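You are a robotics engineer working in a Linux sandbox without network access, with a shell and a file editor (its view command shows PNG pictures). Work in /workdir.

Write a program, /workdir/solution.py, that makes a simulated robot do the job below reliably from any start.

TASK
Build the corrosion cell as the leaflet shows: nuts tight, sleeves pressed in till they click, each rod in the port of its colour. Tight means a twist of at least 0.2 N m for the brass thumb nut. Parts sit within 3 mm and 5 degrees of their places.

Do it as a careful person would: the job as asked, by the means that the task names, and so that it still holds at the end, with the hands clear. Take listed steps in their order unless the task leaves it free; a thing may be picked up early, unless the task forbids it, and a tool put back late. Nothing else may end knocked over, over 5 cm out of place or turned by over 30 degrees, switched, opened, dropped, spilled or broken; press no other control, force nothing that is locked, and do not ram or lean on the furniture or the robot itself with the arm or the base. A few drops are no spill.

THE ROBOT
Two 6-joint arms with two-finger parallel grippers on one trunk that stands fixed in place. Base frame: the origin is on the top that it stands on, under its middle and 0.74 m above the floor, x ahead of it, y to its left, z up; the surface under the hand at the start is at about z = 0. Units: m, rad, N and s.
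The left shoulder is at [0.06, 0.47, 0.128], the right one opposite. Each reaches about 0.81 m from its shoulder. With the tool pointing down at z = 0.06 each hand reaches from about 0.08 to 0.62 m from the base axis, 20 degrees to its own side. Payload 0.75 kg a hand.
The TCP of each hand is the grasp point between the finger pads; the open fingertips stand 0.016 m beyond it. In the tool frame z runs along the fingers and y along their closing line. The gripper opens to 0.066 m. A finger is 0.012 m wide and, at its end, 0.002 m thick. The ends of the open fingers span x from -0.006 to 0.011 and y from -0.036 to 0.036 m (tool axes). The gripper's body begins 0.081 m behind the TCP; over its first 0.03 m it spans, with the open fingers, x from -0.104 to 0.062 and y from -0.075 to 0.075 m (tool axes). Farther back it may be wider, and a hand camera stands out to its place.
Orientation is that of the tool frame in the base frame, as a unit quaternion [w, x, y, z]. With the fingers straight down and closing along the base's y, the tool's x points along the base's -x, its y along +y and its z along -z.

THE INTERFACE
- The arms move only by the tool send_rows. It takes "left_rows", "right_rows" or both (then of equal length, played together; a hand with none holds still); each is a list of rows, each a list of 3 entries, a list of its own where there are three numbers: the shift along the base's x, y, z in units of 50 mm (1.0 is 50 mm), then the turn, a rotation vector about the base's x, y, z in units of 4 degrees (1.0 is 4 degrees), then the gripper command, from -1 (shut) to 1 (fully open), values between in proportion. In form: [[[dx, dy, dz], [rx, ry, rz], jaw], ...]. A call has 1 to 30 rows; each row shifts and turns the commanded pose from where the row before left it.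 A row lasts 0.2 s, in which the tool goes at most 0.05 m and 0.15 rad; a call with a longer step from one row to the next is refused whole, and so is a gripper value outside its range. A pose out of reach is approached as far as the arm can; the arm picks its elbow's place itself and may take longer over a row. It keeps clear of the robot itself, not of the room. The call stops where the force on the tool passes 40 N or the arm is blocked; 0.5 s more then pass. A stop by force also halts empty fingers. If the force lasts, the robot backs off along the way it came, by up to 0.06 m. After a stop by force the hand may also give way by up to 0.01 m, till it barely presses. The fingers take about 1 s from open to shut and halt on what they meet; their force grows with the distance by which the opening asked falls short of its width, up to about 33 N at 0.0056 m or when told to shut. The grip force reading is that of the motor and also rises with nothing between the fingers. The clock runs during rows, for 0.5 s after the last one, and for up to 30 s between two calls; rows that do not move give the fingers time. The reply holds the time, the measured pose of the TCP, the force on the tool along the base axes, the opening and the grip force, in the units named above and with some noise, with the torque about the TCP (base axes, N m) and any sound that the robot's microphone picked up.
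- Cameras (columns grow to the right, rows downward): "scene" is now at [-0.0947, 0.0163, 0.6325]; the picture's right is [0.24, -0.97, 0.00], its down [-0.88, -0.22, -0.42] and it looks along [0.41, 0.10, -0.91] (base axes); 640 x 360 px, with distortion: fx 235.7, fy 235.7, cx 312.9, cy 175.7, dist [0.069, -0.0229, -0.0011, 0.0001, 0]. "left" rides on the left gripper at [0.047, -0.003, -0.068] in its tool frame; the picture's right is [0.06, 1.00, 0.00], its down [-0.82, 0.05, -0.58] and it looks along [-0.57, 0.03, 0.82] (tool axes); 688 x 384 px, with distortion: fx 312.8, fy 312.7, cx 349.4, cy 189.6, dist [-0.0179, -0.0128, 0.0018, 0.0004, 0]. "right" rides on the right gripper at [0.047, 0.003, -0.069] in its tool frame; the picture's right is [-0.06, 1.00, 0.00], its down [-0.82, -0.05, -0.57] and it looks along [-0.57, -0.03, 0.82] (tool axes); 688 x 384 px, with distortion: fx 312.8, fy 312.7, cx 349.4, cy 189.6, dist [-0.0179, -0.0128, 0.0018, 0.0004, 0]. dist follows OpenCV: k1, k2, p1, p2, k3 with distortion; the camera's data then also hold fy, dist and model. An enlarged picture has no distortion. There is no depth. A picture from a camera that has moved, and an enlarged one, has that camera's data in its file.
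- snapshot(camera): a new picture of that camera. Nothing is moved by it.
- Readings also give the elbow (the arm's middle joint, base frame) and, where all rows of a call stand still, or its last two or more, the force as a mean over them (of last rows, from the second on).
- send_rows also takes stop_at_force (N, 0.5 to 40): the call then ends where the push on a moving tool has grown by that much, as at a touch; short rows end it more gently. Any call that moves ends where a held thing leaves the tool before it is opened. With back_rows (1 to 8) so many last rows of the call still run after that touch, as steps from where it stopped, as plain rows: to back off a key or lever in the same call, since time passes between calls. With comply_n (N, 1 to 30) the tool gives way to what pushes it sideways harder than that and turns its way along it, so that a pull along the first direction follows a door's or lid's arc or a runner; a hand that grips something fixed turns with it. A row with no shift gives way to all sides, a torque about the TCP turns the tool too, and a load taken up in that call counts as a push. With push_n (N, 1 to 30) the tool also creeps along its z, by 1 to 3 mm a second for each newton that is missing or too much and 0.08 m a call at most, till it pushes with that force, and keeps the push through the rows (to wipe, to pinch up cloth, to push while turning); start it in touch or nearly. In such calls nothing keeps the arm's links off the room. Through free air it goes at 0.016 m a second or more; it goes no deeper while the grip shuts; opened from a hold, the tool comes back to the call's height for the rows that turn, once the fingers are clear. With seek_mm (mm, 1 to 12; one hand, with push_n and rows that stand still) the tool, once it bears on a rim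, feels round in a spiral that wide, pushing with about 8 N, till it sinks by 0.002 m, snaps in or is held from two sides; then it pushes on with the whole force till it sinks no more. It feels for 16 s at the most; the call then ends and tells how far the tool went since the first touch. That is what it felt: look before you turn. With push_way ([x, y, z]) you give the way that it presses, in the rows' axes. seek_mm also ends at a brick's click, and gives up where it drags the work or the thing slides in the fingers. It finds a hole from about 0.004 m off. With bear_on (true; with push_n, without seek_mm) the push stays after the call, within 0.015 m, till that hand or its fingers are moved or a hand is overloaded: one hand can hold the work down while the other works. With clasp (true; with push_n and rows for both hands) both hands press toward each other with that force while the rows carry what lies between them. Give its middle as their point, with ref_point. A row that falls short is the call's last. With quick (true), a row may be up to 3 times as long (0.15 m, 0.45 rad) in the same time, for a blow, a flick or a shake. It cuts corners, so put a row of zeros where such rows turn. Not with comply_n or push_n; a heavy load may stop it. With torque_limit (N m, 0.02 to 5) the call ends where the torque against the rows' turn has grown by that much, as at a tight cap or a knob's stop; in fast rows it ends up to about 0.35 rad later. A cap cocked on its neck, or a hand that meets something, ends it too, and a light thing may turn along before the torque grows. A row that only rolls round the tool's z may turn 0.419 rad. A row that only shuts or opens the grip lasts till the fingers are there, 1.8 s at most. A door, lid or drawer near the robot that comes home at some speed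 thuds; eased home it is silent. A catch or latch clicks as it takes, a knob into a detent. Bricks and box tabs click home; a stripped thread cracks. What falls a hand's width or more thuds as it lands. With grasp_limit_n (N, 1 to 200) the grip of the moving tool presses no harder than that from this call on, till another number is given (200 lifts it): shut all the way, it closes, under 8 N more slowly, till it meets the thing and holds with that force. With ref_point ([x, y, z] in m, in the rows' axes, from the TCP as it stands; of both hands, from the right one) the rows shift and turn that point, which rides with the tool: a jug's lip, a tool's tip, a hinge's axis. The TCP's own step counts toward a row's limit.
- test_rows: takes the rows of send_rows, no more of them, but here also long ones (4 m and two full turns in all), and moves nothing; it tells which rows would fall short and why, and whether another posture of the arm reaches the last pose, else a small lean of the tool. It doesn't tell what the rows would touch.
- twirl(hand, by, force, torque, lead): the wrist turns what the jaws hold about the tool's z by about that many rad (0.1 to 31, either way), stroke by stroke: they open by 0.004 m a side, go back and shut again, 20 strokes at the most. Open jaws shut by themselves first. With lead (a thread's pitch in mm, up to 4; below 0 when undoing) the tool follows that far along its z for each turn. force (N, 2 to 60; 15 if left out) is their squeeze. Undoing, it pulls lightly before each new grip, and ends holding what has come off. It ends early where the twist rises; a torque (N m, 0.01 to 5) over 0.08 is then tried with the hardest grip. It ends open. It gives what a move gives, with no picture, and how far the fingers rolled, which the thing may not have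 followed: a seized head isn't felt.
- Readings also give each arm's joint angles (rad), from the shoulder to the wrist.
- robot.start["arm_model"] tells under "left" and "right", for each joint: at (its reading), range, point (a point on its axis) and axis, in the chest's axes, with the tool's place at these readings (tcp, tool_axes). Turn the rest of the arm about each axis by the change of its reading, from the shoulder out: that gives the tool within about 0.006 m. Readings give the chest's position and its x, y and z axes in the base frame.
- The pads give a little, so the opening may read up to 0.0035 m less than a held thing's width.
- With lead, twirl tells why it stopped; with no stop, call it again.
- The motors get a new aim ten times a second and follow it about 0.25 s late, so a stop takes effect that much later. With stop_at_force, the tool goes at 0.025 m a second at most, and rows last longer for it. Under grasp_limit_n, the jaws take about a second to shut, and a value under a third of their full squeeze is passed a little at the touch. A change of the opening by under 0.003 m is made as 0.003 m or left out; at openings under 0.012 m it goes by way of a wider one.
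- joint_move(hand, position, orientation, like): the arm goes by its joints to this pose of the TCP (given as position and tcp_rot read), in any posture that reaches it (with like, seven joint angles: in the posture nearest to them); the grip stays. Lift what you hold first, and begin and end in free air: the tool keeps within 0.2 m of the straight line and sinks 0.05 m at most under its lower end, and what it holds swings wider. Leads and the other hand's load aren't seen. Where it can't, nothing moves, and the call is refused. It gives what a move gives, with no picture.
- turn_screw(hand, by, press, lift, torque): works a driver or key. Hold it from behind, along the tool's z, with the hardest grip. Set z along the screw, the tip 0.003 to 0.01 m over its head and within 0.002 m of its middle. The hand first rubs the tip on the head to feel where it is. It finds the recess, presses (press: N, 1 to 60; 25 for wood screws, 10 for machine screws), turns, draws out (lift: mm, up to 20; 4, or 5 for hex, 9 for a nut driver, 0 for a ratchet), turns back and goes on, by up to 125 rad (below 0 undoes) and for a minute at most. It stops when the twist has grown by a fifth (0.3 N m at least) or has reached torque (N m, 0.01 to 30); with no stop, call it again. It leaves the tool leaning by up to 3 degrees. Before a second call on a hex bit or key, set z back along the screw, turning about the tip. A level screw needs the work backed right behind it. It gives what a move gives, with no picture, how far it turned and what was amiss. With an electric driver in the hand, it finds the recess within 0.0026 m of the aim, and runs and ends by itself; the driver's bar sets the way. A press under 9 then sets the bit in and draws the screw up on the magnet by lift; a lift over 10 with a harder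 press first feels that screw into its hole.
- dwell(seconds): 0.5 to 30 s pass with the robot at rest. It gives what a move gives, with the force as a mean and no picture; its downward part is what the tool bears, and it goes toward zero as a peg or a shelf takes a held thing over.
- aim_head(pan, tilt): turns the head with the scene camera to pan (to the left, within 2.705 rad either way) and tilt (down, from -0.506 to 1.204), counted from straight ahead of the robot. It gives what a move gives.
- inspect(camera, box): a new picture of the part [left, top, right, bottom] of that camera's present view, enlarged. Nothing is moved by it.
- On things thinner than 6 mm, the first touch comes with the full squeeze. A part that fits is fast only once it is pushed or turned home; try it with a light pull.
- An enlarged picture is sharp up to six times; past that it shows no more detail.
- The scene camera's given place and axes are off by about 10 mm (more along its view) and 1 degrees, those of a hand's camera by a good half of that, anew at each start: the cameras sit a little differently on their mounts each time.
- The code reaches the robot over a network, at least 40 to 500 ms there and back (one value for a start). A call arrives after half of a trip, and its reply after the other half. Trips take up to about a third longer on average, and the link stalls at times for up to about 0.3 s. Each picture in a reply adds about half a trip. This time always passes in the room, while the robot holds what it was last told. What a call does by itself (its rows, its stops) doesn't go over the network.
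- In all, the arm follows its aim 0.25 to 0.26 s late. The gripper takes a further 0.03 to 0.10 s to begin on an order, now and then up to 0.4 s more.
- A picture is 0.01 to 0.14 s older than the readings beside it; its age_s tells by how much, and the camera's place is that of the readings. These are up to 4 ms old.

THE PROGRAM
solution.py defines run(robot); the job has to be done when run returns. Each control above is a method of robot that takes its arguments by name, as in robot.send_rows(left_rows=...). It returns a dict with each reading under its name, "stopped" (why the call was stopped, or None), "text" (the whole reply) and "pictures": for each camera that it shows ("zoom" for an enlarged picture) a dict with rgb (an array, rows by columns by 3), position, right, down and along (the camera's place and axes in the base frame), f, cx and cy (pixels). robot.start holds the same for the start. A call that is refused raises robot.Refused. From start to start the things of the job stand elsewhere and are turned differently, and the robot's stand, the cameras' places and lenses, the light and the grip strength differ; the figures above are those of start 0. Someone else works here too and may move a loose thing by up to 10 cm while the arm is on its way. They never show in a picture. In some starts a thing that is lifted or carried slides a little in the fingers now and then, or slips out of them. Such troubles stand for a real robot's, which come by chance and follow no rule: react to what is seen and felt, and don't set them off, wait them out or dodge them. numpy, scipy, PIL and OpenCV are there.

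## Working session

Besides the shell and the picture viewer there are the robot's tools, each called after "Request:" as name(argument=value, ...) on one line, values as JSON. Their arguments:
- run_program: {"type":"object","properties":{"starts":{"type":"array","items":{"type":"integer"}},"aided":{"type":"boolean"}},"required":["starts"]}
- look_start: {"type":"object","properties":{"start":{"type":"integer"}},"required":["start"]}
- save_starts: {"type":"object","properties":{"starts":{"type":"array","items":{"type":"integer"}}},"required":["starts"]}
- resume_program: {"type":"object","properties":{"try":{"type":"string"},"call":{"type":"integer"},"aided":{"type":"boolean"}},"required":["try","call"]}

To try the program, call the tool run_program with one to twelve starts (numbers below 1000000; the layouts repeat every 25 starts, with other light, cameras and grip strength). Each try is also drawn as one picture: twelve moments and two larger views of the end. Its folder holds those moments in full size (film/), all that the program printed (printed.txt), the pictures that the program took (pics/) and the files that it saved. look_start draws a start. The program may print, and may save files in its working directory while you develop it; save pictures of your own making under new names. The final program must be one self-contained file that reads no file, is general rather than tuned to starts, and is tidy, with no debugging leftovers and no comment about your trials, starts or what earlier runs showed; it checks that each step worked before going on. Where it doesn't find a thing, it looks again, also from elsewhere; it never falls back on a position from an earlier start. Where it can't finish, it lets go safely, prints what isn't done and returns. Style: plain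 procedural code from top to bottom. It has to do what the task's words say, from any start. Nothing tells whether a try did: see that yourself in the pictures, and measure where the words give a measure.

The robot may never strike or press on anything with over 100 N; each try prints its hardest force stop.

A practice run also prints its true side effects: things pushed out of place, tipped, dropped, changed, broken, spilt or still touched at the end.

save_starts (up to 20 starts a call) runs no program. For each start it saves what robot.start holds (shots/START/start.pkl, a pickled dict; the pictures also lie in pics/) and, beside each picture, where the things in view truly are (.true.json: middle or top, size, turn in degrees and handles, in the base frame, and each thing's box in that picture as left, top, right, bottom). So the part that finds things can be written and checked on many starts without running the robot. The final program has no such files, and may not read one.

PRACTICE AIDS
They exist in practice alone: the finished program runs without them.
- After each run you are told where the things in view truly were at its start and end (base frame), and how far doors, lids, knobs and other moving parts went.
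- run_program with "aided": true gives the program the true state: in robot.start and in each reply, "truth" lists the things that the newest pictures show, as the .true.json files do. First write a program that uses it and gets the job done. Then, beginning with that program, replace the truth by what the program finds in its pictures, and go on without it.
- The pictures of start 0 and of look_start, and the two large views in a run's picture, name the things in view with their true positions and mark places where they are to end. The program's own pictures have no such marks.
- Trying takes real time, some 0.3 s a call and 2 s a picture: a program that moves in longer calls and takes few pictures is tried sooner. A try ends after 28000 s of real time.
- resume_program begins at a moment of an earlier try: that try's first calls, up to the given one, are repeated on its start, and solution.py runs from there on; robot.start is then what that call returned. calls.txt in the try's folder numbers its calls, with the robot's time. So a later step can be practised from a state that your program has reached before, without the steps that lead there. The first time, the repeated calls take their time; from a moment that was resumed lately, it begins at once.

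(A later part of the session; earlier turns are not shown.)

```bash
cd /workdir; cat src/f_find.py
```

```text
# ---------------------------------------------------------------- finding the parts in a view

BENCH = (-0.04, 0.68, -0.62, 0.64)      # the part of the bench within the arms' reach: least and most x and y
CELL = 2 * MM                           # the pixel of a map of the bench
SURE = {"jar": 0.45, "nut": 0.5}       # the share of a model's edges that has to be met, where it is not 0.7

# Hue and its spread in degrees, least and most saturation, least and most value.
COLOURS = {
    "bench": (139, 9, 0.14, 0.3, 0.5, 1.3), "glass": (140, 22, 0.09, 0.42, 0.45, 1.3),
    "steel": (185, 29, 0.06, 0.3, 0.4, 1.15), "white": (0, 180, 0, 0.135, 0.95, 9), "black": (0, 180, 0, 0.14, 0, 0.62),
    "brass": (48, 22, 0.13, 1, 0.25, 9), "orange": (15, 8, 0.45, 1, 0.5, 9), "red": (3, 9, 0.5, 1, 0.35, 9),
    "yellow": (50, 9, 0.6, 1, 0.5, 9), "green": (131, 14, 0.45, 1, 0.3, 9), "blue": (216, 14, 0.4, 1, 0.3, 9),
    "purple": (268, 20, 0.28, 1, 0.3, 9)}

# How a part looks from above: the colours that it may show, and in mm at which height and between which radii.
SPOTS = {"stand": (["steel"], 14, 0, 77), "gasket": (["orange"], 8, 43, 57), "lid": (["white"], 10, 48, 78),
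         "nut": (["brass", "white"], 10, 5, 13), "sleeve": (["black"], 14, 0, 10),
         **{colour + " rod": ([colour], 8, 0, 9) for colour, _ in PORTS}}


def painted(view, colour):
    """Which pixels have a colour, with the light set such that the green bench looks as usual."""
    if "hsv" not in view:
        few = view["rgb"][::4, ::4].reshape(-1, 3) + 1
        green = few[(abs(few / few[:, 1:2] - BENCH_GREEN).max(1) < 0.06) & (few[:, 1] > 45)]
        bench = np.median(green, axis=0) if len(green) > 200 else 185 * BENCH_GREEN
        view["hsv"] = cv2.cvtColor((view["rgb"] / bench * BENCH_GREEN).astype(np.float32), cv2.COLOR_RGB2HSV)
    hue, spread, s0, s1, v0, v1 = COLOURS[colour]
    h, s, v = cv2.split(view["hsv"])
    match = (abs((h - hue + 180) % 360 - 180) <= spread) & (s >= s0) & (s <= s1) & (v >= v0) & (v <= v1)
    return match.astype(np.float32)


def bench_map(view, layer, z):
    """A layer of the picture laid out on the level plane at height z; zero where that is out of sight."""
    x, y = np.meshgrid(np.arange(*BENCH[:2], CELL), np.arange(*BENCH[2:], CELL))
    pixels = project(view, np.dstack([x, y, np.full(x.shape, z)]))
    return sample(layer, pixels) * in_sight(view, pixels)


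def map_place(score):
    row, column = np.unravel_index(score.argmax(), score.shape)
    return np.array([BENCH[0] + column * CELL, BENCH[2] + row * CELL])


def kernel_axes(reach, yaw=0.0):
    ticks = np.arange(-int(reach / CELL), int(reach / CELL) + 1) * CELL
    x, y = np.meshgrid(ticks, ticks)
    return x * math.cos(yaw) + y * math.sin(yaw), y * math.cos(yaw) - x * math.sin(yaw)


def mean_under(layer, kernel):
    kernel = kernel.astype(np.float32) / np.count_nonzero(kernel)
    return cv2.filter2D(layer, -1, kernel, borderType=cv2.BORDER_CONSTANT)


def colour_score(view, name, foot):
    """A map of how well a part's colour fills its shape and not the ring round it."""
    colours, z, hole, radius = SPOTS[name]
    r = np.hypot(*kernel_axes((1.3 * radius + 10) * MM)) / MM
    body, ring = (r >= hole) & (r <= radius), (r > 1.15 * radius + 4) & (r <= 1.3 * radius + 10)
    seen = bench_map(view, np.ones(view["size"][::-1], np.float32), foot + z * MM)
    layers = [bench_map(view, painted(view, colour), foot + z * MM) for colour in colours]
    return np.max([mean_under(layer, body) / np.maximum(mean_under(seen, body), 0.6)
                   - mean_under(layer, ring) / np.maximum(mean_under(seen, ring), 0.3) for layer in layers], axis=0)


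def glass_score(view):
    """A map of how clearly the bench darkens inside the two rims of a jar."""
    x, y = kernel_axes(0.056)
    rim = (abs(np.hypot(x, y) - 0.05) < 0.0025) / 0.05
    shade, score = np.log(cv2.GaussianBlur(view["rgb"][..., 0], (0, 0), 1) + 10), 0
    for z in (0.001, 0.081):
        level = cv2.GaussianBlur(bench_map(view, shade, z), (0, 0), 0.8)
        dx, dy = (cv2.Sobel(level, cv2.CV_32F, *d) / 8 for d in ((1, 0), (0, 1)))
        glass = cv2.erode(bench_map(view, painted(view, "glass"), z), np.ones((5, 5)))
        weight = glass / np.hypot(np.hypot(dx, dy), 0.012)
        score = score + (mean_under(dx * weight, x * rim) + mean_under(dy * weight, y * rim)) / 2
    return score


def spots(view, name, count, foot):
    """The places where a part of this name may be, the clearest first."""
    score, radius = (glass_score(view), 50) if name == "jar" else (colour_score(view, name, foot), SPOTS[name][3])
    places = []
    while len(places) < count and score.max() > 0.2:
        places.append(map_place(score))
        row, column = np.unravel_index(score.argmax(), score.shape)
        cv2.circle(score, (int(column), int(row)), int(1.35 * radius * MM / CELL), 0, -1)
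    return places


def likely_turns(view, kind, T):
    """How a keyed part may be turned: the lid by the colours of its ports, the stand by its studs."""
    turns = np.arange(120) * 3 * DEG
    poses = [T @ upright(0, 0, 0, turn) for turn in turns]
    if kind == "lid":
        ring = np.array([polar(11, a) + (0,) for a in np.arange(8) * math.pi / 4])
        scores = sum(sample(painted(view, colour), project(view, [apply(P, (port + ring) * MM) for P in poses])).sum(1)
                     for colour, port in PORTS[1:])
        return [turns[np.convolve(np.tile(scores, 3), np.hanning(7), "same")[120:240].argmax()]]
    studs = dict(MODELS[kind], rims=MODELS[kind]["rims"][2:])
    scores = np.array([edge_scores(view, studs, P, np.zeros((1, 3)), 1.5)[0] for P in poses])
    best = turns[scores.argmax()]
    return [best + a * DEG for a in (0, 110, 125, -110, -125)]


def fit_part(view, kind, guess, radius, lean, others=()):
    """Fits a standing part within a radius of a guess, however it is turned. Returns pose, share and covariance."""
    model, keyed = MODELS[kind], kind in KEYED
    doubt = [0.004, 0.004, 0.3 * lean, lean, lean, 0.05 if keyed else 0]
    plain = dict(model, rims=model["rims"][:2], flanks=[]) if keyed else model
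    fit = search_model(view, plain, guess, radius, doubt, others)[0]
    if not keyed:
        return fit
    fits = [fit_model([view], model, fit[0] @ upright(0, 0, 0, turn), doubt, 0.004, others)
            for turn in likely_turns(view, kind, fit[0])]
    return max(fits, key=lambda fit: fit[1])


def fit_closely(view, kind, T, expected):
    """The best fit of a keyed part near T; where the view leaves its turn in doubt, the expected one wins."""
    turns = [0.0, yaw_of(expected) - yaw_of(T)] + likely_turns(view, kind, T)
    leans = [np.eye(4)] + [pose(R=rot_exp(polar(0.04, a) + (0,))) for a in np.arange(4) * math.pi / 2]
    guesses = [T @ upright(0, 0, 0, turn) @ lean for turn in turns for lean in leans]
    fits = [fit_model([view], MODELS[kind], guess, [0.01, 0.01, 0.008, 0.05, 0.05, 0.08], 0.005) for guess in guesses]
    return max(fits, key=lambda fit: fit[1] + 0.03 * (abs(wrap(yaw_of(fit[0]) - yaw_of(expected))) < 0.3))


def find_parts(view, kind, count, things, foot=0.0):
    """Poses of up to so many parts of one kind that stand where nothing is known to be."""
    model, found = MODELS[kind], []
    taken = [(t["pose"], MODELS[t["kind"]]["radius"]) for t in things if t["kind"] in MODELS and t["pose"] is not None]
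    for place in spots(view, kind, count + (14 if model["radius"] < 0.02 else 3), foot):
        guess = upright(*place, foot)
        others = screens(things, {"pose": guess})
        T, share, _ = fit_part(view, kind, guess, 0.006 + 0.25 * model["radius"], 0.025, others)
        note('  spot',kind,place*1e3,fmt(T),'%.2f'%share)
        middle = on_plane(view, project(view, apply(T, (0, 0, model["middle"]))), foot + model["middle"])[0]
        T = upright(*middle[:2], foot, yaw_of(T))
        if share > SURE.get(kind, 0.7) and all(apart(T, P) > 0.75 * (model["radius"] + radius) for P, radius in taken):
            found.append(T)
            taken.append((T, model["radius"]))
        if len(found) == count:
            break
    return found


def best_placing(score_of, yaws, least):
    scores = [(score.max(), map_place(score), yaw) for yaw in yaws for score in [score_of(yaw)]]
    best, place, yaw = max(scores, key=lambda entry: entry[0])
    note('  placing',place*1e3,yaw/DEG,'%.2f'%best)
    return upright(*place, 0, yaw) if best > least else None


def find_leaflet(view):
    """The middle of the leaflet's lower edge; its x points behind the leaflet."""
    paper, bench = (bench_map(view, painted(view, colour), 0.0) for colour in ("white", "bench"))

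    def score_of(yaw):
        x, y = kernel_axes(0.26, yaw)
        sheet = (x > 0) & (x < 0.03) & (abs(y) < 0.215)
        return mean_under(paper - bench, sheet) - mean_under(paper, (abs(x) < 0.03) & (abs(y) < 0.255) & ~sheet)

    return best_placing(score_of, np.arange(-15, 16) * 2 * DEG, 0.15)


def cap_map(view, colour):
    """Where a rod with a cap of this colour seems to stand in the rack."""
    layer = bench_map(view, painted(view, colour), HANDLING[rod_kind(colour)]["height"] + 0.005)
    return mean_under(layer, np.hypot(*kernel_axes(0.01)) < 0.009)


def find_rack(view):
    """The rack's pose, from its dark body and the row of caps above it."""
    caps = np.max([cap_map(view, colour) for colour in {colour for colour, _ in PORTS}], axis=0)
    dark = bench_map(view, painted(view, "black"), 0.04)

    def score_of(yaw):
        x, y = kernel_axes(0.17, yaw)
        slots = np.min([np.hypot(x, y - slot) for slot in RACK_SLOTS], axis=0) < 0.004
        body, ends = (abs(x) < 0.02) & (abs(y) < 0.138), (abs(x) < 0.02) & (abs(abs(y) - 0.155) < 0.01)
        return mean_under(caps, slots) + mean_under(dark, body) - 0.5 * mean_under(dark, ends)

    return best_placing(score_of, np.arange(-45, 45) * 2 * DEG, 0.7)


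def find_rods(view, rack, rods):
    """Gives those of the rods whose colour shows above a slot of the rack their pose."""
    places = apply(rack, [(0, slot, 0.042 - RACK_DEPTH) for slot in RACK_SLOTS])
    cells = ((places[:, :2] - (BENCH[0], BENCH[2])) / CELL)[None]
    match = np.array([sample(cv2.dilate(cap_map(view, rod["colour"]), np.ones((9, 9))), cells)[0] for rod in rods])
    note('  rods',match.max(1))
    for i, j in zip(*linear_sum_assignment(-match * [[1.0 if rod["pose"] is None else 1.1] for rod in rods])):
        if match[i, j] > 0.3:
            rods[i]["pose"] = pose(places[j])


def tube_points(tubes):
    return [[(*np.add((x, y), polar(radius + MM, a)), z) for a in np.arange(16) * math.pi / 8 for z in (z0, z1)]
            for x, y, z0, z1, radius, _ in tubes]


def hiding(view, things):
    """The view with the robot's feet and these things blanked out, but for what shows through the jar."""
    shapes = tube_points(ROBOT_FEET)
    for thing in things:
        T, kind = thing["pose"], thing["kind"]
        if T is None or kind == "jar":
            continue
        if kind == "leaflet":
            shapes.append(apply(T, [(x, y, z) for x, z in ((0, 0), (0.17, 0.27)) for y in (-0.22, 0.22)]))
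        elif kind == "rack":
            shapes.append(apply(T, lattice(-0.021, 0.021, -0.14, 0.14, 0, 0.043, 1)))
        else:
            shapes += [apply(T, points) for points in tube_points(MODELS[kind]["tubes"])]
    hidden = np.zeros(view["size"][::-1], np.uint8) if view["hidden"] is None else view["hidden"].copy()
    for points in shapes:
        pixels = project(view, points)
        pixels = np.clip(pixels[pixels[:, 0] > -1e4], -4000, 6000)
        if len(pixels) > 2:
            cv2.fillConvexPoly(hidden, cv2.convexHull(pixels.astype(np.int32)), 1)
    return dict(view, hidden=hidden)


def take_stock(things, view, whole=True):
    """Looks in a view, of the whole bench or a part of it, for the things that have no pose; the large ones first."""
    leaflet, rack, mark = the(things, "leaflet"), the(things, "rack"), cell_mark(things)
    if leaflet["pose"] is None:
        leaflet["pose"] = find_leaflet(view)
    for kind in ("lid", "cell", "gasket", "rod", "jar") + (("nut", "sleeve") if whole else ()):
        lost = [thing for thing in ([mark] if kind == "cell" else loose(things, kind)) if thing["pose"] is None]
        if lost and kind == "rod":
            before_leaflet = hiding(view, [thing for thing in things if thing["kind"] in ("stand", "lid")])
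            found = find_rack(before_leaflet) if whole or rack["pose"] is None else None
            rack["pose"] = rack["pose"] if found is None else found
            if rack["pose"] is not None:
                standing = [rod for rod in loose(things, "rod") if rod["pose"] is None or not fallen(rod["pose"])]
                find_rods(before_leaflet, rack["pose"], standing)
        elif lost:
            foot = mark["seat"][2, 3] if kind == "cell" else 0.0
            for thing, T in zip(lost, find_parts(hiding(view, things), lost[0]["kind"], len(lost), things, foot)):
                set_pose(things, thing, T)


# ---------------------------------------------------------------- small parts that may have fallen

LEVELS = np.array([0, 15.4, 42, 104]) * MM      # of the bench, the stand's foot, the rack and the lid
LEAST_EVIDENCE, CLEAR_EVIDENCE = 24, 45
LEAST_LEAN = 15 * DEG                           # a nut or sleeve that leans less than this rights itself

# How a part may come to rest: its tilt in degrees, in how many directions, how much that is favoured,
# and the doubt along its own x and z, in mm.
FLAT_LIES = [(0, 1, 1.0, 4, 1), (180, 1, 1.0, 4, 1), (90, 24, 1.0, 1.5, 4)]
PROPPED_LIES = [(25, 8, 0.85, 4, 4), (155, 8, 0.85, 4, 4)]
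PORT_LIES = [(65, 18, 0.85, 4, 4)]
ROD_LIES = [(88, 36, 1.0, 4, 4), (75, 36, 1.0, 4, 4), (100, 36, 1.0, 4, 4), (60, 36, 0.85, 4, 4)]


def ways_to_rest(things, part, place):
    """The lies that a small part may have at a place; it leans only where something can prop it up."""
    if "rod" in part["kind"]:
        return ROD_LIES
    alone = place[2] < 0.004 and distances(place[None] + 0.008 * UP, obstacles(things, [part]))[0] > 0.025
    return FLAT_LIES + ([] if alone else PROPPED_LIES) + (PORT_LIES if place[2] > 0.08 else [])


def place_under(kind, T):
    """The place, on the surface that it rests on, under a small part's head."""
    low = lowest(kind, T)
    level = LEVELS[abs(LEVELS - low).argmin()]
    return np.r_[head_of(kind, T)[:2], level if abs(level - low) < 0.007 else low]


def stray_places(view, part, things):
    """The places, on the bench or on other things, where a patch of a small part's colour shows in a view."""
    view = hiding(view, [thing for thing in things if thing["kind"] in SMALL + ("leaflet",)])
    places = np.reshape([(*spot, level) for level in LEVELS for spot in spots(view, part["name"], 8, level)], (-1, 3))
    ring = np.array([polar(0.03, a) + (0,) for a in HEADINGS])
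    on_bench = lambda place: sample(painted(view, "bench"), project(view, place + ring)[None]).mean() > 0.3
    large = obstacles([thing for thing in things if thing["kind"] not in SMALL])
    return [place for place, gap in zip(places, distances(places + 0.008 * UP, large))
            if gap > -0.002 and (on_bench(place) if place[2] == 0 else gap < 0.014)
            and abs(place[1]) < 0.585 and min(length((place - foot)[:2]) for foot in SHOULDER.values()) > 0.118]


def fit_any_way(view, kind, place, lies, others):
    """Fits a small part that stands or lies near a place. Returns the evidence for it, its pose and its share."""
    model, fits = MODELS[kind], []
    for tilt, count, favour, across, along in lies:
        directions = np.arange(count) * 2 * math.pi / count
        guess, *more = [resting(kind, rot_z(a) @ rot_y(tilt * DEG), place) for a in directions]
        lean = 0.15 if more else 0.02
        doubt = [across * MM, 0.004, along * MM, lean, lean, 0]
        for T, share, _ in search_model(view, model, guess, 0.014, doubt, others, more, 6):
            afloat = np.clip(100 * (abs(LEVELS - lowest(kind, T)).min() - 2 * MM), 0, 0.4)
            fits.append((evidence(view, model, T, others) * favour * (1 - afloat), T, share))
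    note('  any way',[(round(e),round(s,2),round(tilt_of(T)/DEG),round(lowest(kind,T)*1e3)) for e,T,s in sorted(fits,key=lambda f:-f[0])[:5]])
    return max(fits, key=lambda fit: fit[0])
```

```bash
cd /workdir; cat src/h_survey.py; cat src/z_main.py
```

```text
# ---------------------------------------------------------------- looking round

# Heading and pitch of the views from which an arm is calibrated.
CALIBRATION_VIEWS = [(0, 0), (1.7, 0.1), (0, 0.4), (-1.7, -0.15), (-2.6, -0.3)]


def nearest_arm(job, point):
    return min(job["arms"], key=lambda arm: reach_of(arm, pose(point)))


def scene_view(job):
    """The whole bench as the scene camera sees it, with the arms out of the way."""
    robot = job["robot"]
    for arm in job["arms"]:
        park(arm)
    picture = robot.snapshot(camera="scene")["pictures"]["scene"]
    whole = make_view(picture, given_pose(picture) @ job["eye"])
    xs, ys = np.linspace(*BENCH[:2], 4), np.linspace(*BENCH[2:], 4)
    boxes = [zoom_box(whole, [(x, y, 0) for x in xs[i:i + 2] for y in ys[j:j + 2]], 107) for i, j in np.ndindex(3, 3)]
    view = mosaic([robot.inspect(camera="scene", box=box)["pictures"]["zoom"] for box in boxes], whole["camera"],
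                  job["tint"])
    note('scene view',dbg(view,'scene'))
    return view


def lookouts(job):
    """From where to search the bench by hand (arm, point, heading, pitch): under the lid and behind the rack first."""
    rack, stand = the(job["things"], "rack")["pose"], the(job["things"], "stand")["pose"]
    points = [] if rack is None else [apply(rack, (0.09, y, 0)) for y in (0.06, -0.12)]
    points += [] if stand is None else [stand[:3, 3] * (1, 1, 0) + d for d in ((0.11, 0, 0), (0.05, -0.12, 0))]
    points += [np.array([x, y, 0]) for y in (-0.45, -0.18, 0.15, 0.42) for x in (0.18, 0.36, 0.54)]
    sides = () if stand is None or loose(job["things"], "lid") else (-1.1, 1.1)
    return ([(arm, stand[:3, 3], heading, 0.3) for arm in job["arms"] for heading in sides]
            + [(nearest_arm(job, point), point, 0.0, 0.0) for point in points])


def look_closer(arm, weight, part, T):
    """Follows up a weak lead to a small part from nearer by, if the hand can get there."""
    place = place_under(part["kind"], T)
    try:
        nearer = viewpoint(arm, place, 0.14, 0.7, 0.0, 0.03)
    except Trouble:
        return weight, part, T
    travel(arm, nearer)
    note('closer')
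    weight, T = see_lie(arm, part, place)
    return weight, part, T


def search_from(job, lost, arm, point, heading, pitch):
    """Looks at a point of the bench with a hand's camera, and more closely at all that may be a lost small part.

    Returns the leads to small parts: the evidence, the part and the pose.
    """
    things, leads = job["things"], []
    try:
        place = viewpoint(arm, point, 0.28, heading, pitch, 0.04)
    except Trouble:
        return leads
    arm["opening"] = FULL_OPENING
    travel(arm, place)
    view = look(arm)
    note('search view',point*1e3,dbg(view,'search'))
    take_stock(things, view, whole=False)
    for part in lost:
        if "rod" in part["kind"] and part["pose"] is not None:
            part["pose"] = measure(arm, part, 0.012)
    for part in {part["name"]: part for part in lost if part["kind"] in SMALL and part["pose"] is None}.values():
        near = [p for p in stray_places(view, part, things) if length(p - view["camera"][:3, 3]) < 0.4]
        leads += [(weight, part, T) for weight, T in (see_lie(arm, part, p) for p in near) if T is not None]
    if all(weight < CLEAR_EVIDENCE for weight, _, _ in leads):
        leads = [look_closer(arm, *lead) for lead in leads]
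    return leads


def follow_leads(things, lost, leads, least):
    """Gives lost parts the poses of the best leads that have at least this much evidence."""
    for weight, like, T in sorted(leads, key=lambda lead: -lead[0]):
        part = next((part for part in lost if part["name"] == like["name"] and part["pose"] is None), None)
        if part is not None and weight >= least and not is_taken(things, part, T):
            part["pose"] = T


def find(job, wanted):
    """Looks for those of the wanted things that are lost: with the scene camera, then from place to place by hand."""
    things, hints, leads = job["things"], [], []
    wanted = [thing for thing in wanted if thing["seat"] is None or thing is cell_mark(things)]
    still_lost = lambda: [thing for thing in wanted if thing["pose"] is None]
    lost = still_lost()
    if not lost:
        return
    view = scene_view(job)
    take_stock(things, view)
    for part in lost:
        if part["kind"] in SMALL and part["pose"] is not None:
            hints.append(head_of(part["kind"], part["pose"]))
            part["pose"] = None
    for part in lost:
        for place in stray_places(view, part, things)[:6] if part["kind"] in SMALL else ():
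            hints += [place] if all(length(place - hint) > 0.05 for hint in hints) else []
    note('searching',[t['name'] for t in lost],np.array(hints).reshape(-1,3)[:,:2].round(2).tolist())
    for lookout in [(nearest_arm(job, hint), hint, 0.0, 0.0) for hint in hints] + lookouts(job):
        if still_lost():
            leads += search_from(job, still_lost(), *lookout)
            follow_leads(things, lost, leads, CLEAR_EVIDENCE)
    follow_leads(things, lost, leads, LEAST_EVIDENCE)
    if still_lost():
        raise Trouble("not to be found: " + ", ".join(thing["name"] for thing in still_lost()))


def sight(arm, part, heading, pitch):
    """Looks at a large part from one more side, and calibrates the arm by all that it has seen."""
    kind, model = part["kind"], MODELS[part["kind"]]
    middle = apply(part["pose"], (0, 0, 0.6 * model["middle"]))
    travel(arm, viewpoint(arm, middle, 0.24 if kind == "lid" else 0.29, heading, pitch, 0.025))
    if not arm["sightings"] and not calibrate_fingers(arm):
        raise Trouble("the %s camera does not see its fingers" % arm["side"])
    T, share, _ = fit_part(look(arm), kind, part["pose"], 0.09, 0.04)
    if share > 0.4:
        view = look(arm, extent(kind, T, 0.008))
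        T, share, covariance = fit_closely(view, kind, T, part["pose"])
        note('sight',arm['side'],dbg(view,'cal_'+kind,(kind,T),T=T),fmt(T),'%.2f'%share,'was',fmt(part['pose']),tru(kind,T))
    if share < 0.6:
        set_pose(arm["things"], part, None)
        raise Trouble("the %s is not where it was" % kind)
    set_pose(arm["things"], part, add_sighting(arm, view, T, covariance, kind))


def calibrate(job, arm):
    """Calibrates an arm on the stand, and on the lid if it is the nearer. The second arm takes the first's frame."""
    things = job["things"]
    stand, lid = the(things, "stand"), the(things, "lid")
    find(job, [thing for thing in things if thing["kind"] not in ("nut", "sleeve")])
    marks = [stand, lid] if nearest_arm(job, lid["pose"][:3, 3]) is arm else [stand]
    marks.sort(key=lambda part: reach_of(arm, part["pose"]) + 0.1 * (part is lid))
    known = stand["pose"] if arm["other"]["sightings"] else None
    arm["sightings"] = []
    for part, views in zip(marks, (CALIBRATION_VIEWS, CALIBRATION_VIEWS[:2])):
        for heading, pitch in views:
            sight(arm, part, heading, pitch)
    if known is not None:
        arm["base"] = known @ inverse(stand["pose"]) @ arm["base"]
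    places = calibrate_arm(arm)
    misses = [length((camera_at(arm, s["q"]) @ s["seen"] - places[s["mark"]])[:3, 3]) for s in arm["sightings"]]
    note('calibrated',arm['side'],np.array(misses)*1e3,'given',np.mean([s['shift'] for s in arm['sightings']],0)*1e3,'offsets',arm['offsets']*1e3,'base',fmt(arm['base']))
    if max(misses) > 0.003 or apart(arm["base"], np.eye(4)) > 0.07:
        for other in job["arms"]:
            other["sightings"], other["base"] = [], np.eye(4)
        raise Trouble("the %s arm's views do not agree" % arm["side"])
    for kind, T in places.items():
        set_pose(things, the(things, kind), T)


def range_scene_camera(job):
    """Finds how far the scene camera is off along its view, by the size of the large round parts, and takes stock."""
    job["eye"] = np.eye(4)
    view = scene_view(job)

    def score(eye):
        moved, total = dict(view, camera=view["camera"] @ eye), 0.0
        for kind in ("stand", "gasket", "lid"):
            plain = dict(MODELS[kind], rims=MODELS[kind]["rims"][:2], flanks=[])
            fits = [search_model(moved, plain, upright(*place), 0.02, [0.004] * 3 + [0.025, 0.025, 0])[0]
                    for place in spots(moved, kind, 2, 0.0)]
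            total += max([share - abs(T[2, 3]) / 0.05 for T, share, _ in fits], default=0.0)
        return total

    job["eye"] = max((pose((0, 0, 0.015 * k)) for k in sorted(range(-4, 5), key=abs)), key=score)
    note('range',job['eye'][2,3])
    take_stock(job["things"], dict(view, camera=view["camera"] @ job["eye"]))


def calibrate_scene_camera(job):
    """Sets the scene camera right by the stand and the lid, and finds everything else again."""
    things, view = job["things"], scene_view(job)
    points, pixels = [], []
    for kind in KEYED:
        T, share, _ = fit_part(view, kind, the(things, kind)["pose"], 0.09, 0.04)
        if share < 0.6:
            set_pose(things, the(things, kind), None)
            raise Trouble("the %s is not where it was" % kind)
        edge = outline(MODELS[kind], T, view)[0][::20]
        points.append(apply(the(things, kind)["pose"], edge))
        pixels.append(project(view, apply(T, edge)))

    def misfit(x):
        error = project(dict(view, camera=nudged(view["camera"], x)), np.vstack(points)) - np.vstack(pixels)
        return np.r_[x / 0.015, error.ravel() / 1.5]

    x = robust_fit(misfit, robust_fit(misfit, np.zeros(6), 6), 6)
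    note('eye',x*1e3,'misfit %.2f'%(1.5*abs(misfit(x)[6:]).max()))
    if abs(misfit(x)[6:]).max() > 3:
        the(things, "lid")["pose"] = None
        raise Trouble("the scene camera and the hands' cameras do not agree")
    job["eye"] = nudged(job["eye"], x)
    for thing in things:
        thing["doubt"], thing["pose"] = 0.0, thing["pose"] if thing["kind"] in KEYED else None
    take_stock(things, dict(view, camera=nudged(view["camera"], x)))
    note('stock',*['\n   %s %s %s'%(t['name'],t['pose'] is not None and fmt(t['pose']),t['pose'] is not None and tru(t['kind'],t['pose'])) for t in things])


def calibrate_all(job):
    """Calibrates both arms and the scene camera."""
    for arm in job["arms"]:
        arm["sightings"], arm["base"] = [], np.eye(4)
    range_scene_camera(job)
    for arm in job["arms"]:
        calibrate(job, arm)
    calibrate_scene_camera(job)
# ---------------------------------------------------------------- the job

def persist(job, step, *arguments, tries=5):
    """Carries out a step; after trouble it frees the hands and begins the step again."""
    for attempt in range(tries):
        try:
            for arm in job["arms"] if attempt else ():
                back_off(arm)
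            note('STEP',step.__name__,[a for a in arguments if isinstance(a,str)],checkpoint(job))
            return step(job, *arguments)
        except (Trouble, job["robot"].Refused) as trouble:
            note('TROUBLE',trouble,trouble_picture(job))
            print("Trouble:", trouble)
    raise Trouble("a step failed %d times" % tries)


def install_all(job, name, places):
    """Puts the parts of a name on their seats, given in mm in the stand's frame."""
    seats = [pose(np.array(place) * MM) for place in places]
    for done in range(len(seats)):
        persist(job, install_next, name, seats[done:], tries=10)


def press_sleeves(job):
    """Presses on the sleeves, on those in doubt first, till there has been a click for every one."""
    sleeves, arm = [thing for thing in job["things"] if thing["kind"] == "sleeve"], job["arms"][0]
    for also_fast in (False, False, True):
        for sleeve in sleeves:
            if clicks(arm) < len(sleeves) and (also_fast or not sleeve["fast"]):
                persist(job, press_home, sleeve, tries=3)
    for sleeve in sleeves:
        sleeve["fast"] = sleeve["fast"] or clicks(arm) >= len(sleeves)


def build_cell(job):
    """The leaflet's steps, in their order."""
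    things = job["things"]
    install_all(job, "jar", [(0, 0, JAR_SEAT)])
    install_all(job, "gasket", [(*the(things, "jar")["seat"][:2, 3] / MM, GASKET_SEAT)])
    install_all(job, "lid", [(0, 0, LID_SEAT)])

    install_all(job, "nut", [(x, y, NUT_SEAT) for x, y in STUDS])
    for step in (run_down, snug_down, tighten):
        for nut in [thing for thing in things if thing["kind"] == "nut"]:
            persist(job, step, nut, tries=10)

    install_all(job, "sleeve", [(x, y, LID_SEAT + z - SPIGOT) for _, (x, y, z) in PORTS[::-1]])
    press_sleeves(job)

    for colour in dict(PORTS):
        install_all(job, colour + " rod", [(x, y, ROD_SEAT) for c, (x, y, _) in PORTS if c == colour])
    press_sleeves(job)


def new_job(robot):
    things, sounds = new_things(), []
    right, left = (new_arm(robot, side, things, sounds) for side in ("right", "left"))
    right["other"], left["other"] = left, right
    return {"robot": robot, "things": things, "arms": [right, left], "eye": np.eye(4),
            "tint": tint_of(robot.start["pictures"]["scene"])}


def clear_the_view(job):
    """Lifts the hands well over the bench, of which nothing is known yet, and turns the head toward it."""
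    for arm in job["arms"]:
        if hand_at(arm)[2, 3] < 0.3:
            play_freely(arm, [arm["aim"] - SHOULDER_JOINT * a for a in (0.1, 0.2, 0.3)])
        park(arm)
    job["robot"].aim_head(pan=0.0, tilt=1.0)


def clear_the_hands(job):
    """Puts back what a hand still holds, and lifts the hands away."""
    for arm in job["arms"]:
        if arm["load"] is not None:
            back_off(arm)
        park(arm)


def free_the_hands(job):
    """The last resort for a hand that cannot put its load back."""
    for arm in job["arms"]:
        if arm["load"] is not None:
            set_down_here(arm)
        park(arm)


def run(robot):
    job = new_job(robot)
    try:
        persist(job, clear_the_view)
        persist(job, calibrate_all)
        build_cell(job)
    except Trouble as trouble:
        print("Stopped:", trouble)
    for step, tries in ((clear_the_hands, 3), (free_the_hands, 1)):
        try:
            persist(job, step, tries=tries)
            break
        except Trouble as trouble:
            print("Stopped:", trouble)
    else:
        print("The hands are not clear.")
    parts = [thing for thing in job["things"] if thing["kind"] in HANDLING]
    undone = [part["name"] + (" not in place" if part["seat"] is None else " not fast")
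              for part in parts if part["seat"] is None or not part["fast"]]
    print("Not done: " + ", ".join(undone) if undone else "The cell is built.")
```

```bash
cd /workdir; cat src/g_handle.py
```

```text
# ---------------------------------------------------------------- measuring a part

def shows_colour(view, rod, T):
    """Whether the cap of a rod at T has the colour that it should have."""
    z = HANDLING[rod["kind"]]["height"]
    pixels = project(view, apply(T, lattice(-0.003, 0.003, -0.003, 0.003, z - 0.014, z + 0.002, 0.003)))
    hue, saturation, _ = cv2.cvtColor(sample(view["rgb"], pixels[None]), cv2.COLOR_RGB2HSV)[0].T
    right = (abs((hue - COLOURS[rod["colour"]][0] + 180) % 360 - 180) < 24) & (saturation > 0.18)
    return right.sum() >= 0.3 * in_sight(view, pixels).sum()


def measure(arm, part, radius):
    """Finds a part within a radius of where it is thought to be. Returns its pose, or None."""
    kind, guess = part["kind"], part["pose"]
    view = look(arm, extent(kind, guess, radius))
    if arm["load"] is not None:
        arm["load"]["pose"] = hand_at(arm) @ arm["grip"]
    lean = 0.05 if fallen(guess) else 0.02 if "rod" in kind else 0.01 if kind == "lid" else UPRIGHT
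    slot = [([(0, 0, 0, RACK_DEPTH, 0.02)], guess)] if "rod" in kind and not fallen(guess) else []
    others = screens(arm["things"], part) + slot
    doubt = [0.003, 0.003, 0.0015, lean, lean, 0.05 if kind in KEYED else 0]
    T, share, _ = search_model(view, MODELS[kind], guess, radius, doubt, others)[0]
    if share < 0.75 and kind in KEYED:
        turned = [guess @ upright(0, 0, 0, turn * DEG) for turn in (-12, -6, 6, 12)]
        T, share, _ = search_model(view, MODELS[kind], guess, radius, doubt, others, turned, 8)[0]
    note('measure',part['name'],dbg(view,kind,(kind,T),others=others,T=T,guess=part['pose']),fmt(T),'%.2f'%share,'was',fmt(part['pose']),tru(kind,T))
    note('  above grain %.2f'%share_above_grain(view, MODELS[kind], T, others)) if kind=='jar' else 0
    is_there = share_above_grain(view, MODELS[kind], T, others) > 0.3 if kind == "jar" else share > 0.42
    if not is_there or "rod" in kind and not shows_colour(view, part, T):
        return None
    return T if "rod" in kind or fallen(guess) else upright(*T[:3, 3], yaw_of(T))


def is_taken(things, part, T):
    """Whether another small part is known to be where this one would be at T."""
    return any(length(head_of(t["kind"], t["pose"]) - head_of(part["kind"], T)) < 0.012 for t in things
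               if t is not part and t["kind"] in SMALL and t["pose"] is not None)


def see_lie(arm, part, place):
    """Looks how a small part stands or lies near a place. Returns the evidence for it and its pose, or 0 and None."""
    kind, things, span = part["kind"], arm["things"], 0.07 if "rod" in part["kind"] else 0.025
    view = look(arm, place + lattice(-span, span, -span, span, 0, 0.025, 1))
    others = screens([thing for thing in things if thing is not part], {"pose": pose(place)})
    weight, T, share = fit_any_way(view, kind, place, ways_to_rest(things, part, place), others)
    note('lie',part['name'],dbg(view,'lie_'+kind,(kind,T),others=others,T=T,p=place),place*1e3,fmt(T),'tilt %.0f evidence %.0f share %.2f'%(tilt_of(T)/DEG,weight,share),tru(kind,T))
    if "rod" in kind:
        weight *= 2 if shows_colour(view, part, T) else 0
    if is_taken(things, part, T) or share < 0.45 or weight < LEAST_EVIDENCE:
        return 0.0, None
    return weight, T if tilt_of(T) > LEAST_LEAN else upright(*head_of(kind, T)[:2], T[2, 3])


def check_lie(arm, part):
    """Makes sure that a small part has not fallen, or lies just as it seemed to."""
    seemed = part["pose"]
    _, T = see_lie(arm, part, place_under(part["kind"], seemed))
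    if T is not None and (fallen(T) or fallen(seemed)):
        part["pose"] = T
        if T[:3, 2] @ seemed[:3, 2] < math.cos(15 * DEG):
            raise Trouble("the %s does not lie as it seemed to" % part["name"])


def locate(arm, part, radius):
    """Measures a part anew; one that is not there counts as lost."""
    set_pose(arm["things"], part, measure(arm, part, radius))
    if part["pose"] is None:
        raise Trouble("the %s is not where it was" % part["name"])


def see_load(arm):
    """Measures how the held part sits in the fingers. Returns how far it has slid since it was last seen."""
    kind, hold = arm["load"]["kind"], arm["hold"]
    view = look(arm, extent(kind, hand_at(arm) @ arm["grip"], 0.008))
    hand, model = hand_at(arm), MODELS[kind]
    pinch = hand @ pose((0, 0, 0.008))
    part = inverse(pinch) @ hand @ arm["grip"]

    def edges_of(T, view):
        points, tangents, _ = outline(model, T @ part, view)
        return apply(part, points), tangents @ part[:3, :3].T

    def fit(slide, swing, lean, droop=0.0):
        doubt = [0.002, 0.001, 0.002, 0.4 * lean + 0.2 * abs(droop), lean, 0.03 if model["radius"] > 0.02 else 0]
        guess = pinch @ pose((0, 0, slide), rot_exp((-droop * np.sign(hold["aside"]), swing, 0)))
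        T, share, _ = fit_edges([view], edges_of, guess, doubt, 0.003, model["faint"])
        return share - 0.3 * abs(swing) - 3 * max(0, slide - 0.003), T

    fits = [fit(*start) for start in [(0, 0, 0.006), (0.003, 0, 0.006), (0, 0, 0.05), (0.003, 0, 0.05),
                                      (0, 0.04, 0.05), (0, -0.04, 0.05)]]
    if max(share for share, _ in fits) < 0.55:
        fits += [fit(0.001, 0.12 * k, 0.08) for k in (-3, -2, -1, 1, 2, 3)]
        fits += [fit(slide, 0, 0.03, droop) for slide in np.arange(0.006, overlap(hold), 0.0035)[:5]
                 for droop in ((0, 0.08, 0.16, 0.24) if hold["aside"] else (0,))]
    share, T = max(fits, key=lambda entry: entry[0])
    note('load',kind,dbg(view,'load_'+kind,(kind,T@part),T=T@part,hand=hand,grip=arm['grip'],width=arm['width'],hold=hold),'%.2f'%share,difference(pinch,T)*[1e3,1e3,1e3,57.3,57.3,57.3],fmt(T@part),tru(kind,T@part))
    if share < (0.3 if kind in SURE else 0.4):
        return 0.0
    arm["grip"] = inverse(hand) @ T @ part
    return length(difference(pinch, T)[:3])


# ---------------------------------------------------------------- choosing grips

HOVER = 0.045       # how far from a part the hand stops to look at it
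LOOSE = 0.007       # how far the fingers open to let go
PAD_MIDDLE = 0.002  # along the tool's x


def grasp_pose(T, hold, heading, pitch):
    """The pose of a hand that has this hold on a part at T."""
    R, axis = tool_axes(heading, pitch), T[:3, 2]
    if fallen(T):
        R = rot_exp(np.cross(axis, R[:, 1]) * (axis @ R[:, 1]) * (-1 if hold["lengthwise"] else 1)) @ R
    pinch = apply(T, (0, 0, hold["height"])) + hold["aside"] * R[:, 1]
    hand = pose(pinch - R @ (PAD_MIDDLE, 0, TIP[2] - hold["depth"]), R)
    tips = apply(hand, FINGER_EDGES[1])[:, 2].min()
    floor = max(0.0, lowest(hold["kind"], T)) + 2 * MM
    return raised(hand, max(0.0, floor - tips)) if hold["kind"] in SMALL else hand


def backed_off(T, distance):
    return shifted(T, -distance * T[:3, 2])


def pose_cost(arm, poses, opening, around, least=1.5 * MM):
    """How awkward or tight it is to move the hand between these poses; infinite if it cannot be done."""
    postures = [joints_for(arm, T) for T in poses]
    if any(q is None for q in postures) or np.ptp(postures, axis=0).max() > 1.2:
        return math.inf
    balls = hand_points(arm, opening)
    gap = min(clearance(arm["side"], q, T, balls, around) for q, T in zip(postures, poses))
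    if gap < least:
        return math.inf
    room = min(0.025, *(room_at_base(arm["side"], q) for q in postures))
    return max(map(strain, postures)) + 0.01 / min(gap - least + 0.0025, 0.03) + (0.025 - room) / (room + 0.005)


def pick_cost(arm, hold, T, around):
    return pose_cost(arm, [T, backed_off(T, HOVER), raised(T, hold["lift"])], hold["opening"], around)


def place_cost(arm, hold, T, around, least=-0.5 * MM):
    askew = abs(T[2, 1])
    if T[2, 2] > -0.35 or askew > 0.2:
        return math.inf
    return 5 * askew + pose_cost(arm, [T, raised(T, hold["rise"])], hold["width"] + LOOSE, around, least)


def repeat_cost(arm, part, heading, pitch):
    """What it costs to try a grip again that is like earlier ones on the same part."""
    alike = [p for side, h, p in part["tried"] if side == arm["side"] and abs(wrap(h - heading)) < 0.5]
    return sum(0.8 if abs(p - pitch) < 7 * DEG else 0.55 for p in alike)


def plan_grasp(arms, part, seat):
    """The best arm, and hold, heading and pitch, to take a part such that it can then be put on its seat."""
    kind, turn = part["kind"], yaw_of(seat) - yaw_of(part["pose"])
    around, liked = obstacles(arms[0]["things"], [part]), 15 * DEG if "rod" in kind else 0.0
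    best = (math.inf, None, None)
    for pitch in sorted(np.arange(-4, 10) * 5 * DEG, key=lambda pitch: abs(pitch - liked - 0.01)):
        extra = 3 * abs(pitch - liked) + 12 * max(0, pitch - 20 * DEG)
        for arm in arms if extra + 0.6 < best[0] else ():
            for hold in usual_holds(kind):
                places = [place_cost(arm, hold, grasp_pose(seat, hold, h + turn, pitch), around) for h in HEADINGS]
                for heading, place in zip(HEADINGS, places if kind in KEYED else [min(places)] * len(places)):
                    if extra + place < best[0]:
                        T = grasp_pose(part["pose"], hold, heading, pitch)
                        cost = extra + place + pick_cost(arm, hold, T, around) + repeat_cost(arm, part, heading, pitch)
                        best = (cost, arm, (hold, heading, pitch)) if cost < best[0] else best
    return best


def aslant_cost(arm, hold, T, around, least=0.0):
    return hold["cost"] + pose_cost(arm, [T, backed_off(T, HOVER)], hold["opening"], around, least)


def plan_righting(arms, part, targets, holds):
    """The best arm, and hold, heading and pitch, to take a part however it lies, and the target to bring it to."""
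    T, around = part["pose"], obstacles(arms[0]["things"], [part])
    along = abs(np.array([tool_axes(heading)[:, 1] for heading in HEADINGS]) @ T[:3, 2])
    hows = [(hold, heading, pitch) for hold in holds for pitch in np.arange(-11, 12) * 5 * DEG
            for heading in HEADINGS[along > 0.98 if hold["lengthwise"] else along < 0.09]]
    picks = [(aslant_cost(arm, how[0], grasp_pose(T, *how), around) + repeat_cost(arm, part, *how[1:]), arm, how)
             for arm in arms for how in hows]
    best, considered = (math.inf, None, None, None), set()
    for cost, arm, how in sorted(picks, key=lambda entry: entry[0]):
        grip = inverse(grasp_pose(T, *how)) @ T
        manner = (arm["side"], how[0]["height"], round(math.atan2(grip[0, 2], grip[2, 2]) / (5 * DEG)))
        for target in targets if cost + 0.3 < best[0] and manner not in considered else ():
            total = cost + min(place_cost(arm, how[0], target @ upright(0, 0, 0, turn) @ inverse(grip), around)
                               for turn in HEADINGS)
            best = (total, arm, how, target) if total < best[0] else best
        considered.add(manner)
    return best


def turned_to_suit(arm, seat):
    """The seat, turned about its axis as suits the arm best unless the held part is keyed."""
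    part, around = arm["load"], obstacles(arm["things"], [arm["load"]])
    turns = [upright(0, 0, 0, turn) for turn in np.arange(1 if part["kind"] in KEYED else 72) * 5 * DEG]
    for least in (-0.5 * MM, -4 * MM):
        costs = [place_cost(arm, arm["hold"], seat @ turn @ inverse(arm["grip"]), around, least) for turn in turns]
        if min(costs) < math.inf:
            return turns[int(np.argmin(costs))]
    raise Trouble("the %s cannot be put in its place as it is held" % part["name"])


# ---------------------------------------------------------------- taking hold

def close_in(arm, T):
    """Brings the hand from its hover onto a pose."""
    glide(arm, backed_off(T, 0.025))
    glide(arm, T, 0.008)
    settle(arm, T, 1.2 * MM, 1.2 * MM)
    note('closed in',fmt(inverse(T)@hand_at(arm)))
    if length((hand_at(arm) - T)[:3, 3]) > 0.004:
        raise Trouble("the %s hand does not get to its place" % arm["side"])


def grips(arm):
    return -0.0045 < arm["width"] - arm["hold"]["width"] < 0.003 and arm["width"] > 0.0018


def pick(arm, part, how, aslant=False):
    """Takes a part and lifts it, straight up or back along the fingers."""
    hold = how[0]
    arm["hold"], arm["opening"] = hold, hold["opening"]
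    part["tried"].append((arm["side"], *how[1:]))
    travel(arm, backed_off(grasp_pose(part["pose"], *how), HOVER))
    if part["kind"] in ("nut", "sleeve") or fallen(part["pose"]):
        check_lie(arm, part)
    locate(arm, part, 0.012)
    T = grasp_pose(part["pose"], *how)
    if aslant_cost(arm, hold, T, obstacles(arm["things"], [part]), -4 * MM) == math.inf:
        raise Trouble("there is less room round the %s than there seemed to be" % part["name"])
    close_in(arm, T)
    if not fallen(part["pose"]):
        locate(arm, part, 0.003)
    shut(arm)
    note('closed',arm['width'],arm['reply'][arm['side']+'_grip_force'])
    if not grips(arm):
        raise Trouble("the %s was missed" % part["name"])
    arm["load"], arm["grip"], part["home"] = part, inverse(hand_at(arm)) @ part["pose"], part["pose"]
    if aslant:
        glide(arm, raised(backed_off(hand_at(arm), HOVER), 0.01), 0.01)
    else:
        lift(arm, hold["lift"])
    learn_sag(arm, 1.0)
    if not grips(arm):
        raise Trouble("the %s slipped out" % part["name"])
    if see_load(arm) > 0.6 * overlap(hold):
        raise Trouble("the %s has slid far in the fingers" % part["name"])


# ---------------------------------------------------------------- putting down

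def foot_at(arm, q=None):
    """The place of the held part's foot, or of the empty hand."""
    return (hand_at(arm, q) @ (np.eye(4) if arm["load"] is None else arm["grip"]))[:3, 3]


def levers(arm, q):
    """How the held part's foot, or the empty hand, moves as each joint turns."""
    return np.array([foot_at(arm, q + 0.001 * joint) - foot_at(arm, q) for joint in np.eye(6)]) / 0.001


def dipped(arm, q, depth):
    """The posture q lowered at the shoulder alone, which moves things at its own height straight down."""
    return q + SHOULDER_JOINT * depth / length((foot_at(arm, q) - SHOULDER[arm["side"]])[:2])


def dip(arm, depth, step=0.003):
    """Lowers the hand, or with a depth below zero raises it, at the shoulder alone."""
    start = arm["aim"].copy()
    start[1] = arm["q"][1]
    path = [dipped(arm, start, d) for d in np.linspace(0, depth, 1 + math.ceil(abs(depth) / step))]
    lead = np.sign(depth) * SHOULDER_JOINT * friction(start)
    play_freely(arm, [q + lead for q in path + path[-1:]] + path[-1:])


def rub_in(arm, mouth, depth):
    """Presses lightly at the shoulder while waist and wrist circle, so that a part on the rim of its seat drops in."""
    start = arm["aim"].copy()
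    start[1] = arm["q"][1]
    end, band = dipped(arm, start, depth), friction(start)
    moves, miss = levers(arm, start)[[0, 4], :2], (foot_at(arm) - mouth[:3, 3])[:2]
    end[[0, 4]] -= np.linalg.lstsq(moves.T, miss * (1 - MM / max(length(miss), MM)), rcond=0.1)[0]
    radii = np.interp(np.arange(20), (0, 7, 13, 19), (1, 2.5, 2.5, 0)) * MM
    path = [end + (math.cos(a) * (band[0] + r / length(moves[0])), band[1], 0, 0,
                   math.sin(a) * (band[4] + r / max(length(moves[1]), 0.15)), 0)
            for a, r in zip(np.arange(20) * math.pi / 3, radii)]
    play_freely(arm, path + [end + SHOULDER_JOINT * band, end])


def come_down(arm, goal):
    """Shakes the joints to the middle of their friction just above a posture, and lowers the shoulder onto it."""
    band, above = friction(goal) + 0.0015, dipped(arm, goal, -0.004)
    play_freely(arm, [above + band * (a, -abs(a) - 0.5, a, a, a, a) for a in DITHER[2:]]
                + [goal + SHOULDER_JOINT * band] * 2 + [goal])


def line_up(arm, mouth):
    """Brings the held part to rest a little above the mouth of its seat, such that the shoulder can lower it in."""
    for attempt in range(8):
        come_down(arm, dipped(arm, need_joints(arm, mouth @ inverse(arm["grip"])), -0.005 if attempt else -0.008))
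        if attempt == 0:
            see_load(arm)
        else:
            look(arm)
        height = foot_at(arm)[2] - mouth[2, 3]
        miss = (foot_at(arm, dipped(arm, arm["q"], height)) - mouth[:3, 3])[:2]
        note('line_up',miss*1e3,'%.1f'%(height*1e3),(arm['q']-arm['aim'])*1e3)
        if length(miss) < (0.45 + 0.08 * attempt) * MM and height > 0.5 * MM:
            return
        learn_sag(arm, 0.8 if attempt == 0 else 0.4)


def enter(arm, mouth, depth):
    """Brings the held part this deep, and upright, into the mouth of its seat."""
    above = lambda: foot_at(arm)[2] - mouth[2, 3]
    leans = lambda: tilt_of(inverse(mouth) @ hand_at(arm) @ arm["grip"]) > 6 * DEG
    for _ in range(3):
        if above() < 0.002:
            lift(arm, 0.008 - above())
        glide(arm, raised(mouth, 0.012) @ inverse(arm["grip"]))
        line_up(arm, mouth)
        dip(arm, above() + depth + 0.001)
        note('dipped to %.1f of %.1f'%(above()*1e3,-depth*1e3),(foot_at(arm)-mouth[:3,3])*1e3,arm['force'])
        for push in (0.006, 0.009):
            if -0.6 * depth < above() < 2.5 * MM and not leans():
                rub_in(arm, mouth, push)
                see_load(arm)
                note('rubbed to %.1f'%(above()*1e3),(foot_at(arm)-mouth[:3,3])*1e3,arm['force'])
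        if above() < -0.55 * depth and not leans():
            return
    raise Trouble("the %s does not enter its seat" % arm["load"]["name"])


def lower(arm, seat, entry, rest):
    """Lowers the held part into a seat that it enters at one height and comes to rest in at another.

    A nut or a sleeve fits its seat closely and so shows how far the arm is off, which is allowed for from then on.
    """
    height = lambda: foot_at(arm)[2] - seat[2, 3]
    seat = shifted(seat, arm["drift"])
    enter(arm, raised(seat, entry), min(entry - rest, 0.01))
    if arm["load"]["kind"] in ("nut", "sleeve") and seat[2, 3] > 0.05:
        arm["drift"] = np.clip(arm["drift"] + 0.5 * (foot_at(arm) - seat[:3, 3]) * (1, 1, 0), -1.3 * MM, 1.3 * MM)
    for attempt in range(2):
        if attempt:
            glide(arm, raised(seat, height()) @ inverse(arm["grip"]))
            rub_in(arm, seat, 0.007)
            note('rubbed past to %.1f'%(height()*1e3))
        for beyond in (0.002, 0.006, 0.011):
            if height() > rest + 1.2 * MM:
                glide(arm, raised(seat, rest - beyond) @ inverse(arm["grip"]), 0.005)
                note('sink %.1f'%(height()*1e3),arm['force'],arm['width'])
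        if height() > rest + 3.5 * MM:
            see_load(arm)
        note('lowered to %.1f'%(height()*1e3),(foot_at(arm)-seat[:3,3])*1e3,'drift',arm['drift']*1e3)
        if height() < rest + 3.5 * MM:
            return
    raise Trouble("the %s sticks above its seat" % arm["load"]["name"])


def let_go(arm):
    """Eases the push without pulling at the part, opens the fingers and rises."""
    part = arm["load"]
    part["pose"] = hand_at(arm) @ arm["grip"]
    play_freely(arm, [dipped(arm, arm["q"], 0.002)] * 2)
    set_opening(arm, arm["hold"]["width"] + LOOSE)
    arm["load"] = None
    lift(arm, 0.05)


def set_down(arm, place):
    """Puts the held part on the bench, or stands a rod in its slot of the rack."""
    part = arm["load"]
    place = place if fallen(place) else upright(*place[:3, 3], yaw_of(place))
    travel(arm, raised(place, arm["hold"]["lift"]) @ inverse(arm["grip"]))
    if "rod" in part["kind"] and not fallen(place):
        lower(arm, place, RACK_DEPTH, 0.0)
    else:
        see_load(arm)
        T = raised(place, 0.008) @ inverse(arm["grip"])
        glide(arm, T)
        settle(arm, T, 2 * MM, 3 * MM)
        dip(arm, foot_at(arm)[2] - place[2, 3] + 0.004)
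        note('set down',(foot_at(arm)-place[:3,3])*1e3,arm['force'])
    let_go(arm)
    part["pose"] = place


def set_down_here(arm):
    """Lowers the held part onto whatever is under it, and lets go."""
    T = hand_at(arm, arm["aim"])
    play(arm, straight_path(arm, raised(T, -foot_at(arm)[2] - 0.003), 0.005), stop_at_force=6)
    let_go(arm)


def back_off(arm):
    """Frees a hand after trouble: it puts back what it still holds, and rises."""
    part = arm["load"]
    if part is not None and not grips(arm):
        part["pose"] = arm["load"] = None
    if arm["load"] is not None:
        lift(arm, arm["hold"]["rise"] if foot_at(arm)[2] < 0.13 else 0.02)
        see_load(arm)
        set_down(arm, part["home"])
    elif not arm["parked"]:
        set_opening(arm, min(FULL_OPENING, max(arm["opening"], arm["width"] + LOOSE)))
        lift(arm, 0.05)
```

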